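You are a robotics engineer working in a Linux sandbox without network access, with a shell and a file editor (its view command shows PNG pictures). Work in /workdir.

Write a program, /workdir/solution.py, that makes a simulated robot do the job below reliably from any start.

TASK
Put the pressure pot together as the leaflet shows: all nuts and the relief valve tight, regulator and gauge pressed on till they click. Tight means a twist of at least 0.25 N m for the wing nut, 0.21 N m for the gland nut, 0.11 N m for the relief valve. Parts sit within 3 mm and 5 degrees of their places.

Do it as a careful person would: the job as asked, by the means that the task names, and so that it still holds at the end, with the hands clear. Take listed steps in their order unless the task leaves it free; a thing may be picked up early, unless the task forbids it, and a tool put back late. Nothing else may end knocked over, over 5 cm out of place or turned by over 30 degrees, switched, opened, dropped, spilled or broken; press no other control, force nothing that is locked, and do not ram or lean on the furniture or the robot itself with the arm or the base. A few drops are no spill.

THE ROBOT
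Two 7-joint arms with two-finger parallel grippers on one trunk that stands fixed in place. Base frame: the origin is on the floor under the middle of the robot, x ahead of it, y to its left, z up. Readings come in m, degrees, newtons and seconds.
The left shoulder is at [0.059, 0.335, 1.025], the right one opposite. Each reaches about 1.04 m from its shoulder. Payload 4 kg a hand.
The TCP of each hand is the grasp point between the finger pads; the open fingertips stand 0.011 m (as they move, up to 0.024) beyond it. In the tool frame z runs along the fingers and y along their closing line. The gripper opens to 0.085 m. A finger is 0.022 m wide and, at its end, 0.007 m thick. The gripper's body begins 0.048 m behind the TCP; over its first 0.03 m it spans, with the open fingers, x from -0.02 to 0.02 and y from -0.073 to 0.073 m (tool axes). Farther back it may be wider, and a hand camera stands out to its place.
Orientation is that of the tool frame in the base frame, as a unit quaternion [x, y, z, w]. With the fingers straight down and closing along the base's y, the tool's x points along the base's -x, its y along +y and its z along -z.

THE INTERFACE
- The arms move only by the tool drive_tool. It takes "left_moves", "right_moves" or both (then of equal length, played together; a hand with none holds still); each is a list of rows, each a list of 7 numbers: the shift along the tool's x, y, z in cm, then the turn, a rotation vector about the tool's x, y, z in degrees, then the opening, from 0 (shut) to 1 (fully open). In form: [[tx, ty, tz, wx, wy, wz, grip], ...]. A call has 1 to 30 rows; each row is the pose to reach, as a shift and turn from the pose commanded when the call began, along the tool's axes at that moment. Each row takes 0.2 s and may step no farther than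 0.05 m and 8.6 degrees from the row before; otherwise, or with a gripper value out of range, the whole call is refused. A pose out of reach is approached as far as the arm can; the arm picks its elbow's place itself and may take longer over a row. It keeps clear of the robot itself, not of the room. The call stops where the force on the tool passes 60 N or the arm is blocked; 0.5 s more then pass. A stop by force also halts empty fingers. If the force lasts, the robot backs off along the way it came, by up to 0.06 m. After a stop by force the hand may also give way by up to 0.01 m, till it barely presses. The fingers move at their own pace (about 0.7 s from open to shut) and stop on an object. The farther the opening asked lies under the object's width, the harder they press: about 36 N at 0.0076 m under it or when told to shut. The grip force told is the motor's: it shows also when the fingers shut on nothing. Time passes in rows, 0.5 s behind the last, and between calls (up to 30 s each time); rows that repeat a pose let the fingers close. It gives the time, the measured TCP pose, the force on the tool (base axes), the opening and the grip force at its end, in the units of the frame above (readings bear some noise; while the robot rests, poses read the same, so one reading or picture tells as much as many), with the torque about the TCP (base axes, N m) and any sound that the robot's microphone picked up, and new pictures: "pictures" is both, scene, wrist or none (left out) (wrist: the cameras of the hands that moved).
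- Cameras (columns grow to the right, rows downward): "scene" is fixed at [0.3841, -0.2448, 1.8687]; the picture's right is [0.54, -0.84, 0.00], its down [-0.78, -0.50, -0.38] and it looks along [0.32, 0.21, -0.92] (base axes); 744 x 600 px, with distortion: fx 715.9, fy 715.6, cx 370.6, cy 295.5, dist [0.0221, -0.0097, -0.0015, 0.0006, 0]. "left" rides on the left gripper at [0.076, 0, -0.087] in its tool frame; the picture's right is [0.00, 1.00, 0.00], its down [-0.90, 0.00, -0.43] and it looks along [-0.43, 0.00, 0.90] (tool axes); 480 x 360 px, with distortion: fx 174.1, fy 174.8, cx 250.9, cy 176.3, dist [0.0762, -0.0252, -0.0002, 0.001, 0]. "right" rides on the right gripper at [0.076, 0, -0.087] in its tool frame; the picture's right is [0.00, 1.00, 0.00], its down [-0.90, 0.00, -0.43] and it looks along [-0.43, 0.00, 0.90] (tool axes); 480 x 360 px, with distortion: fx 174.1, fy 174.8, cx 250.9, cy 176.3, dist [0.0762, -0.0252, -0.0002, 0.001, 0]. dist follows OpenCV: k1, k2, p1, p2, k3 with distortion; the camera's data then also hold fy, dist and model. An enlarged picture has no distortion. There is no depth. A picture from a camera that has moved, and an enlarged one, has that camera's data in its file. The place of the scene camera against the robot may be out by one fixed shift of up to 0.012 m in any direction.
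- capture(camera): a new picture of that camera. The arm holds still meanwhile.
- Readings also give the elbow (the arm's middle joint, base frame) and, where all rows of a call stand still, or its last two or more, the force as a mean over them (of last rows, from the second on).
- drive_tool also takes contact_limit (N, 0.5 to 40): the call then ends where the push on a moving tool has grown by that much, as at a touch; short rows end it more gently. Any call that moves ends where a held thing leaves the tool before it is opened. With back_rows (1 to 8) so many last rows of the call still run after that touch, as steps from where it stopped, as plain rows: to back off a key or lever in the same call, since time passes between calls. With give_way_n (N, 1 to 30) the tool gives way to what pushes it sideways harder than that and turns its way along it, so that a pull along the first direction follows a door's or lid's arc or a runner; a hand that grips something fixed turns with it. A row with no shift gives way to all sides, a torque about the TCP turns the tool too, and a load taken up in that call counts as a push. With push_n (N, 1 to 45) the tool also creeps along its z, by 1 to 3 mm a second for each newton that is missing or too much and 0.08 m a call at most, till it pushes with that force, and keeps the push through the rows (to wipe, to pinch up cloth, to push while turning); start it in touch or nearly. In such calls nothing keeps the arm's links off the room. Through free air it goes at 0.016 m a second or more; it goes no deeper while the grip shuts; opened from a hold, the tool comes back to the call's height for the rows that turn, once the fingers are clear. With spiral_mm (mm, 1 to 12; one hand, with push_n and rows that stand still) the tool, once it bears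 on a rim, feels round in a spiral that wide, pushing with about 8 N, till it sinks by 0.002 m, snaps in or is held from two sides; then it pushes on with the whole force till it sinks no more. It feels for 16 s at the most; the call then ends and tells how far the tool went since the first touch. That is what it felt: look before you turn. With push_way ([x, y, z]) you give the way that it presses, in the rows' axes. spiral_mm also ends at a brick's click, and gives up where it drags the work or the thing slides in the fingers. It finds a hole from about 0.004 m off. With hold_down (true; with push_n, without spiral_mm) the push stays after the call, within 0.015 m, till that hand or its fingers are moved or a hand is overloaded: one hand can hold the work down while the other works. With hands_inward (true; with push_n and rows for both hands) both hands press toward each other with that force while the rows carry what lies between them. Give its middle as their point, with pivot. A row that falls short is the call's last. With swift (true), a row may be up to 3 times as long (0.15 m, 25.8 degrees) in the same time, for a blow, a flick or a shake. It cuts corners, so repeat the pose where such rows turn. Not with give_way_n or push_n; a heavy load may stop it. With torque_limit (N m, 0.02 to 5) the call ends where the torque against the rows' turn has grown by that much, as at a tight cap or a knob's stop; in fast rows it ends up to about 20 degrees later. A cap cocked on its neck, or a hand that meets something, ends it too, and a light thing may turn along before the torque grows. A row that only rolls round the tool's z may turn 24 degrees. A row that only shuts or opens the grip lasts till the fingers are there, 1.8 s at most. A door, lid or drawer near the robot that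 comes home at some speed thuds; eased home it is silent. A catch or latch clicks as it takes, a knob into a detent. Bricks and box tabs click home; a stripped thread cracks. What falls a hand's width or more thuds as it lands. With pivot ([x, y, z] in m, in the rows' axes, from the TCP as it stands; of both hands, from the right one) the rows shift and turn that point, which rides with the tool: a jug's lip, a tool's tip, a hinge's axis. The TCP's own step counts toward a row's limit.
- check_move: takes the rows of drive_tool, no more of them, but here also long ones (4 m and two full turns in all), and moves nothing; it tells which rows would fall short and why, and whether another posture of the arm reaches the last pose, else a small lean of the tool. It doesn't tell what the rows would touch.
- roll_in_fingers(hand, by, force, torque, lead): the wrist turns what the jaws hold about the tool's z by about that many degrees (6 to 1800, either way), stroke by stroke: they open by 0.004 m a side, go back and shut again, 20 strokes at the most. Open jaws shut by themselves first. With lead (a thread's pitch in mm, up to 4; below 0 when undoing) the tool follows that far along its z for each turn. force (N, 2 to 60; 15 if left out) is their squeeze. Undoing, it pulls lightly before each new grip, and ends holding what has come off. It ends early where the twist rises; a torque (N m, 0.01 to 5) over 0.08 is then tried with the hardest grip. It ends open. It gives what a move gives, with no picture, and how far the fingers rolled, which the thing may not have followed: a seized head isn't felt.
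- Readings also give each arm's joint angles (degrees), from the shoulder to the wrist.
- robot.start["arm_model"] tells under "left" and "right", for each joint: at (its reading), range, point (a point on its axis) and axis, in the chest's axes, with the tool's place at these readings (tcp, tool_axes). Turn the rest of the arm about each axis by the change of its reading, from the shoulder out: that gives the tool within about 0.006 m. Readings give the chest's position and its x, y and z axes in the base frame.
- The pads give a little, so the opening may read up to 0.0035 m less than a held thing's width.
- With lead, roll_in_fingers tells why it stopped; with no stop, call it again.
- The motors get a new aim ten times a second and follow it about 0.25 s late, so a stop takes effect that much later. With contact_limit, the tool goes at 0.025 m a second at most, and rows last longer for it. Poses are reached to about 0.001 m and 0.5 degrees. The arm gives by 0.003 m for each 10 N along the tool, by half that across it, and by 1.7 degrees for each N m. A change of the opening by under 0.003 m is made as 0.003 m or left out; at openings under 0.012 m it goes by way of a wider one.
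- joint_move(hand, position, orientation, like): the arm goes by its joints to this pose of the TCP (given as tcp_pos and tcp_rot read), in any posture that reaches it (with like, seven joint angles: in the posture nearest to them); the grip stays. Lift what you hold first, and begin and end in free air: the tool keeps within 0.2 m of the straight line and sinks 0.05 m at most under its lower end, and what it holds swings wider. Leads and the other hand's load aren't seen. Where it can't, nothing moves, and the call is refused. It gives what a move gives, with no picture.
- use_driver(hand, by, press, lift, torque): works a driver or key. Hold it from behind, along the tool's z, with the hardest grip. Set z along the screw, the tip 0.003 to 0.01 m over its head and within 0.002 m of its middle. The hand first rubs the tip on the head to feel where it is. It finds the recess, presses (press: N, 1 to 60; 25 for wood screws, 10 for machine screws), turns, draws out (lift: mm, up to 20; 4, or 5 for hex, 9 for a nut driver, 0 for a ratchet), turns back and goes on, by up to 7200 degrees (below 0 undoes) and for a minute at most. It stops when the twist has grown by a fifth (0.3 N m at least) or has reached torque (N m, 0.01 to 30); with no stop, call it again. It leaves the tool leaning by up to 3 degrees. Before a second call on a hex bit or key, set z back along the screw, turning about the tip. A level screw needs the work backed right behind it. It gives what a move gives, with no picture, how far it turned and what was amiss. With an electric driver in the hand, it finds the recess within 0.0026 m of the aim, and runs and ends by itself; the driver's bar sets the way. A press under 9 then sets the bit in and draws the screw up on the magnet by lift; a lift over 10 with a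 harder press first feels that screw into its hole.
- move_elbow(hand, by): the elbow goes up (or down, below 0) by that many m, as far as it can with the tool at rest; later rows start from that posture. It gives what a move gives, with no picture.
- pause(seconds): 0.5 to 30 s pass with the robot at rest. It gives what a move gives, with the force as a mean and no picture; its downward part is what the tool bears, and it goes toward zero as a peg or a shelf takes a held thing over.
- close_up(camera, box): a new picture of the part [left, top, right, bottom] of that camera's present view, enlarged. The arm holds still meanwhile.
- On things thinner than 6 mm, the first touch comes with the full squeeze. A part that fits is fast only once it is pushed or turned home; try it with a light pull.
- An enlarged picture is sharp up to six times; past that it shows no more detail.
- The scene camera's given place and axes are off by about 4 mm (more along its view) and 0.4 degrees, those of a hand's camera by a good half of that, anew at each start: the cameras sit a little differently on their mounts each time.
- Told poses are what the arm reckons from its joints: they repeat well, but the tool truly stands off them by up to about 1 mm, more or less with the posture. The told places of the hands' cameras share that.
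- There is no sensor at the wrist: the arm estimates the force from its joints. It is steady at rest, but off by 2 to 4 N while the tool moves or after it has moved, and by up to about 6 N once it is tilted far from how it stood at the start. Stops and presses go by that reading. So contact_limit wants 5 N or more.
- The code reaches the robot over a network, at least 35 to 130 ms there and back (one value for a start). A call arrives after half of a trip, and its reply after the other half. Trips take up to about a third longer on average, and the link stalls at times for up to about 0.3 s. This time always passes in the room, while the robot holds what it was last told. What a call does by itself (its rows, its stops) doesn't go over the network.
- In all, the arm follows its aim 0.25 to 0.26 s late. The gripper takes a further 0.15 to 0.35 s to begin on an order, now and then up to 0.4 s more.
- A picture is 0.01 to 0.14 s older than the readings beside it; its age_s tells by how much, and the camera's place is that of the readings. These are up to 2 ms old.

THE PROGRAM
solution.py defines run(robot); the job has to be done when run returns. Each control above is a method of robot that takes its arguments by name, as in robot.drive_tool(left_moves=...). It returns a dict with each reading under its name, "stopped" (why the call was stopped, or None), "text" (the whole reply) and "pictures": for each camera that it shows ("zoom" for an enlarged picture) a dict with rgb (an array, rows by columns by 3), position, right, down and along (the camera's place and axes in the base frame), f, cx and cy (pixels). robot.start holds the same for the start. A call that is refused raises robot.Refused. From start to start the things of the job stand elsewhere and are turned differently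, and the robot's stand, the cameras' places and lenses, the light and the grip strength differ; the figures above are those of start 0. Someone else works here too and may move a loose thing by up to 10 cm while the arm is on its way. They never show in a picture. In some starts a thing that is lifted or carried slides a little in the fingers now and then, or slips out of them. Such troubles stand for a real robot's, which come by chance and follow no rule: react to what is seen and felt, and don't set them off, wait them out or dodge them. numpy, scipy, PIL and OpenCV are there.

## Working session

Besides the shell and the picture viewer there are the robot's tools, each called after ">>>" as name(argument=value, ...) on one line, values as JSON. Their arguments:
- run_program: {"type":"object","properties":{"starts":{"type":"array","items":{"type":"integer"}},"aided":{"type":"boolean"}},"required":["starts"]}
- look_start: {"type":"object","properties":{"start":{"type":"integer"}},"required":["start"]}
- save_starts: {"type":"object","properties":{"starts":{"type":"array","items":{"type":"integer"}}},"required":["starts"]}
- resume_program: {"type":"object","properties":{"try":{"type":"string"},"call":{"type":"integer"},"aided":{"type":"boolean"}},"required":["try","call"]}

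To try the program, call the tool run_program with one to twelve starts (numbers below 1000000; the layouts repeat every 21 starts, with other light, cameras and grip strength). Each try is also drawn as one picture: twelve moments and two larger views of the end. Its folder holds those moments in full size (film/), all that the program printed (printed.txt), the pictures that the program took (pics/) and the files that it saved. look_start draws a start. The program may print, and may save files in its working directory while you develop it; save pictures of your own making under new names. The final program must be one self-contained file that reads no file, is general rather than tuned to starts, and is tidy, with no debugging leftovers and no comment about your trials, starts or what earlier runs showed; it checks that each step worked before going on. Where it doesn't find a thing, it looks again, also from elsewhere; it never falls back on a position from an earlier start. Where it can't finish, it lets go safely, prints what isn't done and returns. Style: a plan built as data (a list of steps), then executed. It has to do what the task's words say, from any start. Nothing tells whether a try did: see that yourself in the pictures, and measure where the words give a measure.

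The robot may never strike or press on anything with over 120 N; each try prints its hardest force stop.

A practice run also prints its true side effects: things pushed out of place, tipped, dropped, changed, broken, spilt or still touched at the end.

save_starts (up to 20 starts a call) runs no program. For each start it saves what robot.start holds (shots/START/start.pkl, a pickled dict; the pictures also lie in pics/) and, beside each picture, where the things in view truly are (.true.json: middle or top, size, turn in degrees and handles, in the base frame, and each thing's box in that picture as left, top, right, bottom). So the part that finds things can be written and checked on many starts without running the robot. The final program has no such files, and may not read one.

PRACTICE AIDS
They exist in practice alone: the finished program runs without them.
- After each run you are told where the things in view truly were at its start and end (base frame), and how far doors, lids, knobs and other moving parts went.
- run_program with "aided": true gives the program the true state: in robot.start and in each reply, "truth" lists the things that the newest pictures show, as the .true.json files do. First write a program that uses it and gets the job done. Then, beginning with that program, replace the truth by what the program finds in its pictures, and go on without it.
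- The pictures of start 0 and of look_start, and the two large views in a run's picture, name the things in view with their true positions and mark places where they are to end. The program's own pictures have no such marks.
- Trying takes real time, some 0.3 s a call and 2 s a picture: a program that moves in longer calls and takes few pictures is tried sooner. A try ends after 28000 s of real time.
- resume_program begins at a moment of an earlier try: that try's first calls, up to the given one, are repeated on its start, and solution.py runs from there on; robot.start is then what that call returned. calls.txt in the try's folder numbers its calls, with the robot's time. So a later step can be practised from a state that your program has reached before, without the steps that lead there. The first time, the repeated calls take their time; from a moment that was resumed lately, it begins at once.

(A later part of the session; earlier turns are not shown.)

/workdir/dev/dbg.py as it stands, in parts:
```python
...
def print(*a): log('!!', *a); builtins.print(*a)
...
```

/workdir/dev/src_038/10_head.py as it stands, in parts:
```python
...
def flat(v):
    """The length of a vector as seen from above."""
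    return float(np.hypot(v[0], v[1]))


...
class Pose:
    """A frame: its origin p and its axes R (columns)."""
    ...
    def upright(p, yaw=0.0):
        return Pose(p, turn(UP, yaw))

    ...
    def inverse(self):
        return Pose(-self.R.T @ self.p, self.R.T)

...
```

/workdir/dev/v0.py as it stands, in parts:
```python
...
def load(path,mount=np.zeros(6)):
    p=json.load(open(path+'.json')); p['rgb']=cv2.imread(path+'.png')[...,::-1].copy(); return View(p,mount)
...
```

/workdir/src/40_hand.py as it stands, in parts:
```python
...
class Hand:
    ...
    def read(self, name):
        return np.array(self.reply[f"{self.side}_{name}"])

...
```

View /tmp/a.png

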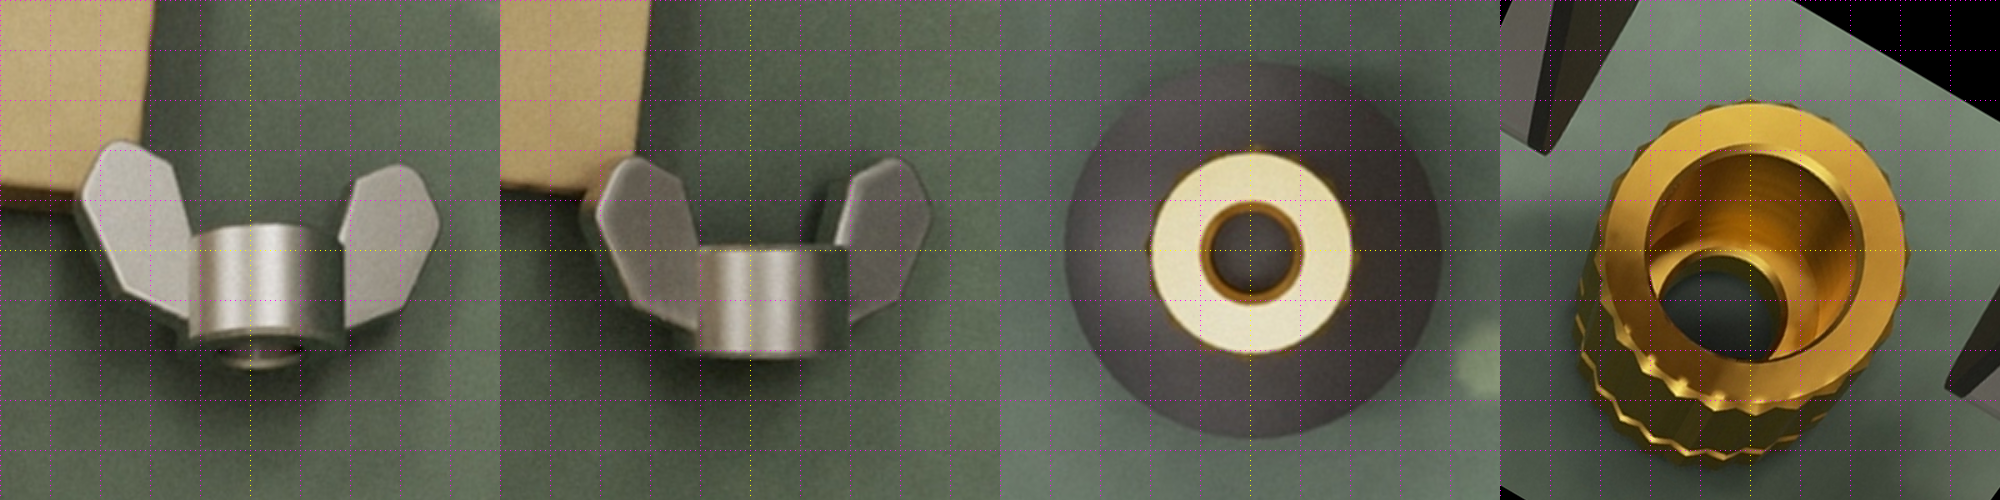

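```bash
cd /workdir; cat > /tmp/k3.py <<'EOF'
exec(open('/workdir/dev/lib.py').read())
for n in (0,1,2,3,7):
    T={}
    for f in glob.glob('/workdir/shots/%d/pics/*.true.json'%n)+glob.glob('/workdir/shots/%d/pics/*.true.json'%(n+21)):
        d=json.load(open(f)); d=d if isinstance(d,list) else d['things']
        for t in d: T[(t['name'],tuple(t['centre']))]=t
    for b in ('nut board','fittings block'):
        B=[t for t in T.values() if t['name']==b]
        if not B: continue
        B=B[0]; F=Pose.upright(B['centre'],B['yaw']).inverse()
        print(n,b,B['size'],B['foot_top_z'],[(t['name'][:5],*np.round(F(t['centre'])[:2]*1000)) for t in T.values() if flat(F(t['centre']))<0.13 and t is not B])
EOF
python3 /tmp/k3.py | sed 's/np.float64//g'; cat dev/fits.py; grep -n "DROP washer" -A75 runs/038_start154/log.txt | grep -E "fit|con=|trouble" | cut -c1-170 | head -30; python3 dev/fits.py 038_start154 86,88,90,94,95,97 3 500
```

```text
0 nut board [0.2, 0.11, 0.016] [0.74, 0.756] [('clamp', (-66.0), (-27.0)), ('clamp', (-0.0), (-28.0)), ('clamp', (65.0), (-29.0)), ('wing ', (-65.0), (27.0)), ('wing ', (0.0), (27.0)), ('wing ', (65.0), (26.0))]
0 fittings block [0.29, 0.07, 0.045] [0.74, 0.785] [('pick-', (-120.0), (0.0)), ('gland', (-57.0), (0.0)), ('relie', (-5.0), (0.0)), ('air r', (43.0), (-1.0)), ('air g', (110.0), (-1.0))]
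1 nut board [0.2, 0.11, 0.016] [0.74, 0.756] [('clamp', (-65.0), (-29.0)), ('clamp', (0.0), (-28.0)), ('clamp', (65.0), (-28.0)), ('wing ', (-65.0), (27.0)), ('wing ', (-0.0), (26.0)), ('wing ', (65.0), (27.0))]
2 fittings block [0.29, 0.07, 0.045] [0.74, 0.785] [('pick-', (-120.0), (0.0)), ('gland', (-57.0), (0.0)), ('relie', (-5.0), (1.0)), ('air r', (44.0), (1.0)), ('air g', (110.0), (1.0))]
3 nut board [0.2, 0.11, 0.016] [0.74, 0.756] [('clamp', (-66.0), (-28.0)), ('clamp', (-0.0), (-28.0)), ('clamp', (65.0), (-29.0)), ('wing ', (-65.0), (27.0)), ('wing ', (-1.0), (27.0)), ('wing ', (65.0), (26.0))]
3 fittings block [0.29, 0.07, 0.045] [0.74, 0.785] [('pick-', (-120.0), (-0.0)), ('gland', (-57.0), (0.0)), ('relie', (-5.0), (-0.0)), ('air r', (43.0), (0.0)), ('air g', (110.0), (-0.0))]
7 nut board [0.2, 0.11, 0.016] [0.74, 0.756] [('clamp', (-65.0), (-28.0)), ('clamp', (0.0), (-27.0)), ('clamp', (65.0), (-28.0)), ('wing ', (-65.0), (28.0)), ('wing ', (1.0), (27.0)), ('wing ', (66.0), (27.0))]
7 fittings block [0.29, 0.07, 0.045] [0.74, 0.785] [('pick-', (-120.0), (1.0)), ('gland', (-58.0), (1.0)), ('relie', (-5.0), (0.0)), ('air r', (43.0), (0.0)), ('air g', (110.0), (-1.0))]
import sys,glob,cv2,numpy as np,os
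run=sys.argv[1]
run=sorted(glob.glob('/workdir/runs/*'))[int(run)] if run.startswith('-') else glob.glob('/workdir/runs/%03d_*%s'%(int(run.split('_')[0]),'start'+run.split('_')[1] if '_' in run else ''))[0]
f=[]
for part in sys.argv[2].split(','):
    a,b=(part.split('-')*2)[:2]
    for i in range(int(a),int(b)+1): f+=sorted(glob.glob(run+'/fit%03d_*.jpg'%i))
cols=int(sys.argv[3]) if len(sys.argv)>3 else 3; W=int(sys.argv[4]) if len(sys.argv)>4 else 480
ims=[cv2.resize(cv2.imread(x),(W,W*3//4),interpolation=cv2.INTER_AREA) for x in f]
while len(ims)%cols: ims.append(np.zeros_like(ims[0]))
cv2.imwrite('/tmp/a.png',np.vstack([np.hstack(ims[i:i+cols]) for i in range(0,len(ims),cols)])); print(run,len(f))
256-!! trouble: the washer slipped out of the fingers
269-  fit58 make_out washer (376.4 79.4 728.7) yaw -179.6 tilt 16.0 q0.09 d+0.0+0.0+0.0 TRUE+179.6-53.4+121.3 y-0 t0
277-  fit59 make_out washer (554.6 181.4 742.8) yaw -0.3 tilt 9.1 q0.13 d+0.0+0.0+0.0 TRUE+1.4-155.4+107.2 y+0 t0
289-  fit60 make_out washer (555.2 26.1 849.8) yaw 0.0 tilt 0.0 q0.77 d+0.0+0.0+0.0 TRUE+0.8-0.1+0.2 y+0 t0
294-  fit61 locate washer (555.1 26.3 849.5) yaw 0.0 tilt 0.0 q0.99 d-0.1-0.1-0.3 TRUE+0.9-0.3+0.5 y+0 t0
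297-  fit62 locate washer (555.4 26.1 850.0) yaw 0.0 tilt 0.0 q0.98 d+0.0+0.1+0.5 TRUE+0.6-0.1-0.0 y+0 t0
298-  fit63 settle washer (555.2 26.2 850.1) yaw 0.0 tilt 0.0 q0.89 d-0.1+0.2+0.1 TRUE+0.8-0.2-0.1 y+0 t0
299-  fit64 settle washer (555.4 26.1 850.0) yaw 0.0 tilt 0.0 q0.98 d+0.1-0.2+0.0 TRUE+0.6-0.1-0.0 y+0 t0
300-  #280 t495 l n1 con=7 (552.4 37.2 874.8) yaw104.8 ln40.1 F 0 0 -1 Mz 0.04 gap31.9/0 q103,27 
303-  fit65 check_load washer (555.7 25.2 850.8) yaw 0.1 tilt 0.4 q0.97 d+0.5-1.1-0.0 TRUE+0.3-0.2-0.8 y+0 t2
305-!! trouble: the washer slipped out of the fingers
320-  fit66 make_out washer (556.1 17.2 850.1) yaw -0.0 tilt 0.0 q0.75 d+0.0+0.0+0.0 TRUE-0.1-0.2-0.1 y+0 t0
326-  fit67 locate washer (556.8 17.0 849.6) yaw -0.0 tilt 0.0 q0.98 d+0.0+0.1-0.4 TRUE-0.8+0.0+0.4 y+0 t0
600-!! trouble: the washer slipped out of the fingers
612-  fit110 make_out washer (652.7 -108.4 742.1) yaw 0.0 tilt 0.0 q0.85 d+0.0+0.0+0.0 TRUE+0.3+0.4-2.1 y-0 t0
617-  fit111 locate washer (652.6 -108.5 741.3) yaw 0.0 tilt 0.0 q0.88 d-0.4+0.5-0.8 TRUE+0.4+0.5-1.3 y-0 t0
620-  fit112 locate washer (652.4 -108.2 739.8) yaw 0.0 tilt 0.0 q0.69 d-0.9+1.0-1.5 TRUE+0.6+0.2+0.2 y-0 t0
621-  fit113 settle washer (652.2 -107.9 739.4) yaw 0.0 tilt 0.0 q0.77 d-0.3+0.2-0.4 TRUE+0.8-0.1+0.6 y-0 t0
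622-  fit114 settle washer (652.5 -108.3 740.0) yaw 0.0 tilt 0.0 q0.69 d+0.4-0.3-0.0 TRUE+0.5+0.3+0.0 y-0 t0
623-  #555 t1200 r n1 con=7 (654.7 -110.8 764.4) yaw134.8 ln10.1 F 1 -1 2 Mz 0.15 gap31.5/0 q53,-55 
626-  fit115 check_load washer (652.3 -107.9 740.0) yaw 0.0 tilt 0.0 q0.58 d-0.2+0.0-0.0 TRUE-0.3-0.1+0.0 y-0 t0
635-  fit116 check_load washer (497.9 -78.3 900.1) yaw 67.9 tilt 0.1 q0.71 d+0.0+0.0-0.0 TRUE+0.1+0.3-0.1 y-0 t1
636-  fit117 check_pot closed pot (571.3 -0.7 740.0) yaw -6.9 tilt 0.0 q0.81 d+0.0+0.0-0.1 TRUE-0.3-1.3+0.0 y-0 t0
637-  fit118 line_up ? (570.4 -1.3 740.0) yaw -6.9 tilt 0.0 q0.65 d-0.9-0.6+0.0 
640-  #570 t1216 r n1 con=7 (523.0 -66.6 877.5) yaw-156.7 ln10.1 F 2 -1 1 Mz 0.09 gap22.0/20 q69,-8 
645-  fit119 check_pot closed pot (571.7 -0.8 739.7) yaw -7.1 tilt 0.0 q0.80 d+0.1+0.1-0.1 TRUE-0.7-1.2+0.3 y+0 t0
647-  fit120 sight_seated washer (521.6 -67.1 851.5) yaw 67.9 tilt 0.8 q0.66 d-0.1-0.1+1.8 TRUE-0.6+0.1-1.5 y-0 t0
655-  fit121 locate wing nut (607.0 -171.8 749.9) yaw -9.5 tilt 0.0 q0.80 d+0.2+0.6+1.9 TRUE+0.0-0.2-1.9 y+1 t0
658-  fit122 locate wing nut (606.8 -171.9 749.0) yaw -9.6 tilt 0.0 q0.83 d-0.1-0.3-0.9 TRUE+0.2-0.1-1.0 y+1 t0
659-  fit123 settle wing nut (606.8 -172.3 748.3) yaw -9.7 tilt 0.0 q0.81 d-0.0-0.5-0.7 TRUE+0.2+0.3-0.3 y+1 t0Traceback (most recent call last):
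  File "/workdir/dev/fits.py", line 3, in <module>
    run=sorted(glob.glob('/workdir/runs/*'))[int(run)] if run.startswith('-') else glob.glob('/workdir/runs/%03d_*%s'%(int(run.split('_')[0]),'start'+run.split('_')[1] if '_' in run else ''))[0]
                                                                                   ~~~~~~~~~~~~~~~~~~~~~~~~~~~~~~~~~~~~~~~~~~~~~~~~~~~~~~~~~~~~~~~~~~~~~~~~~~~~~~~~~~~~~~~~~~~~~~~~~~~~~~~~~~~~^^^
IndexError: list index out of range
```

View /tmp/a.png

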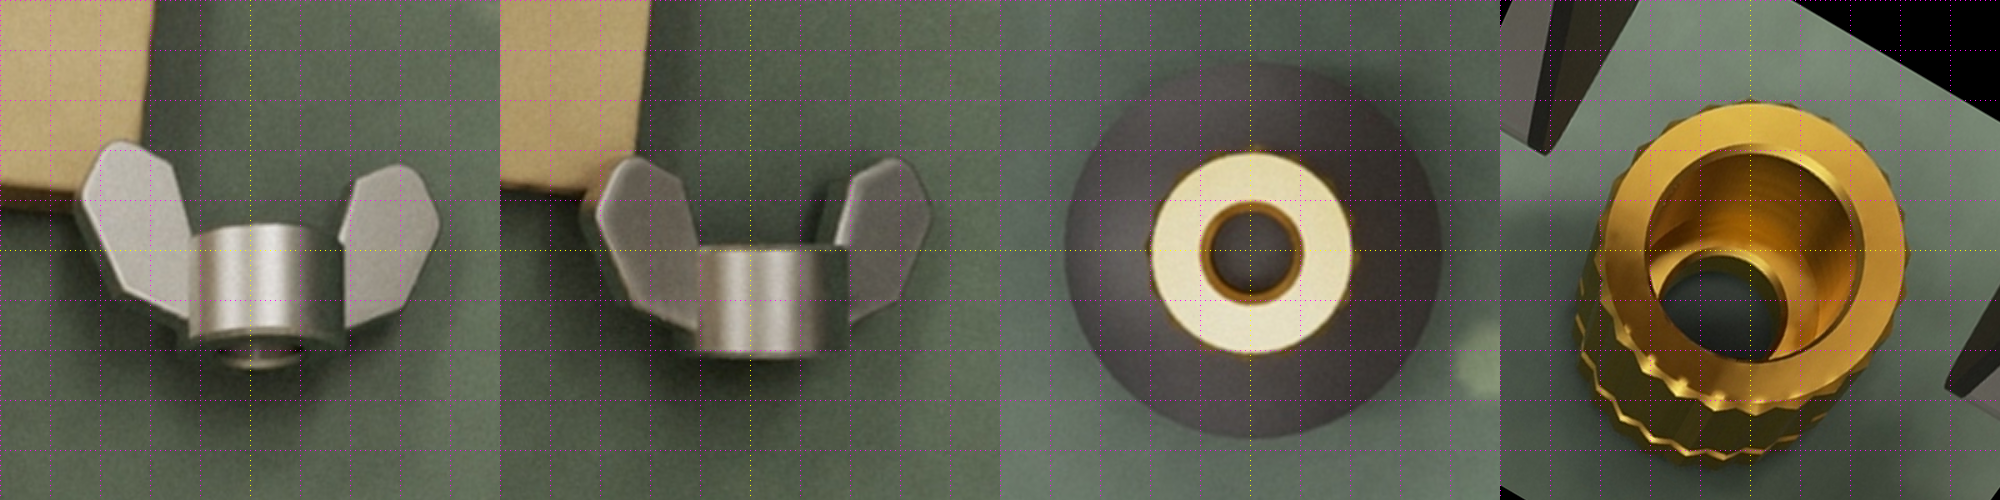

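```bash
cd /workdir; sed -n 289,500p runs/038_start154/log.txt | grep -E "check_load|con=|trouble|n1  .*gap(1|2)" | cut -c1-170 | head -40; python3 dev/fits.py 038_154 62,65,67,89,94,95 3 500
```

```text
  #280 t495 l n1 con=7 (552.4 37.2 874.8) yaw104.8 ln40.1 F 0 0 -1 Mz 0.04 gap31.9/0 q103,27 
  #281 t497 l n1  (552.1 37.3 875.3) yaw105.1 ln40.3 F -0 1 1 Mz -0.03 gap20.3/20 q103,26 
  fit65 check_load washer (555.7 25.2 850.8) yaw 0.1 tilt 0.4 q0.97 d+0.5-1.1-0.0 TRUE+0.3-0.2-0.8 y+0 t2
!! trouble: the washer slipped out of the fingers
  #285 t500 l n1  (552.8 37.0 925.6) yaw105.1 ln39.8 F -0 1 -2 Mz -0.15 gap18.1/0 q100,27 
  #311 t572 r n1 con=7 (562.7 10.8 875.4) yaw-44.8 ln29.9 F 1 -2 0 Mz 0.08 gap31.9/0 q50,108 
  #312 t573 r n1  (560.4 11.0 876.9) yaw-44.9 ln30.0 F -5 -3 3 Mz -0.13 gap19.9/19 q50,108 
  fit71 check_load washer (554.3 16.7 850.1) yaw -0.0 tilt 0.0 q0.96 d-1.1+1.0-0.0 TRUE-0.3+0.3-0.1 y+0 t1
!! trouble: the washer slipped out of the fingers
  #316 t576 r n1  (562.4 11.4 925.6) yaw-44.9 ln29.8 F 0 -1 -1 Mz -0.04 gap18.1/0 q46,106 
  #318 t582 r n1  (360.1 -430.0 1030.0) yaw179.9 ln0.5 F 2 0 0 Mz 0.02 gap18.1/0 q107,19 
  #354 t689 l n1 con=7 (546.7 20.5 881.1) yaw-1.5 ln0.3 F 1 -0 3 Mz -0.03 gap31.9/0 q70,116 STOP-force row 1 
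!! trouble: the fingers met something beside the washer
  #381 t765 l n1 con=7 (546.8 20.9 881.1) yaw177.9 ln0.1 F -1 1 0 Mz 0.08 gap31.9/0 q71,-38 STOP-force row 1 
!! trouble: the fingers met something beside the washer
  #408 t844 l n1 con=7 (543.8 21.3 882.9) yaw-4.3 ln9.9 F -1 -0 2 Mz -0.05 gap31.5/0 q83,123 STOP-force row 1 
!! trouble: the fingers met something beside the washer
  #435 t916 l n1 con=7 (547.9 35.2 877.6) yaw-89.9 ln50.2 F 0 2 -0 Mz -0.27 gap31.5/0 q98,-44 STOP-force row 1 
!! trouble: the fingers met something beside the washer
  #463 t995 l n1 con=7 (544.2 20.2 882.6) yaw175.9 ln9.9 F 0 -0 2 Mz -0.07 gap31.5/0 q85,-7 STOP-force row 1 
!! trouble: the fingers met something beside the washer
/workdir/runs/038_start154 6
```

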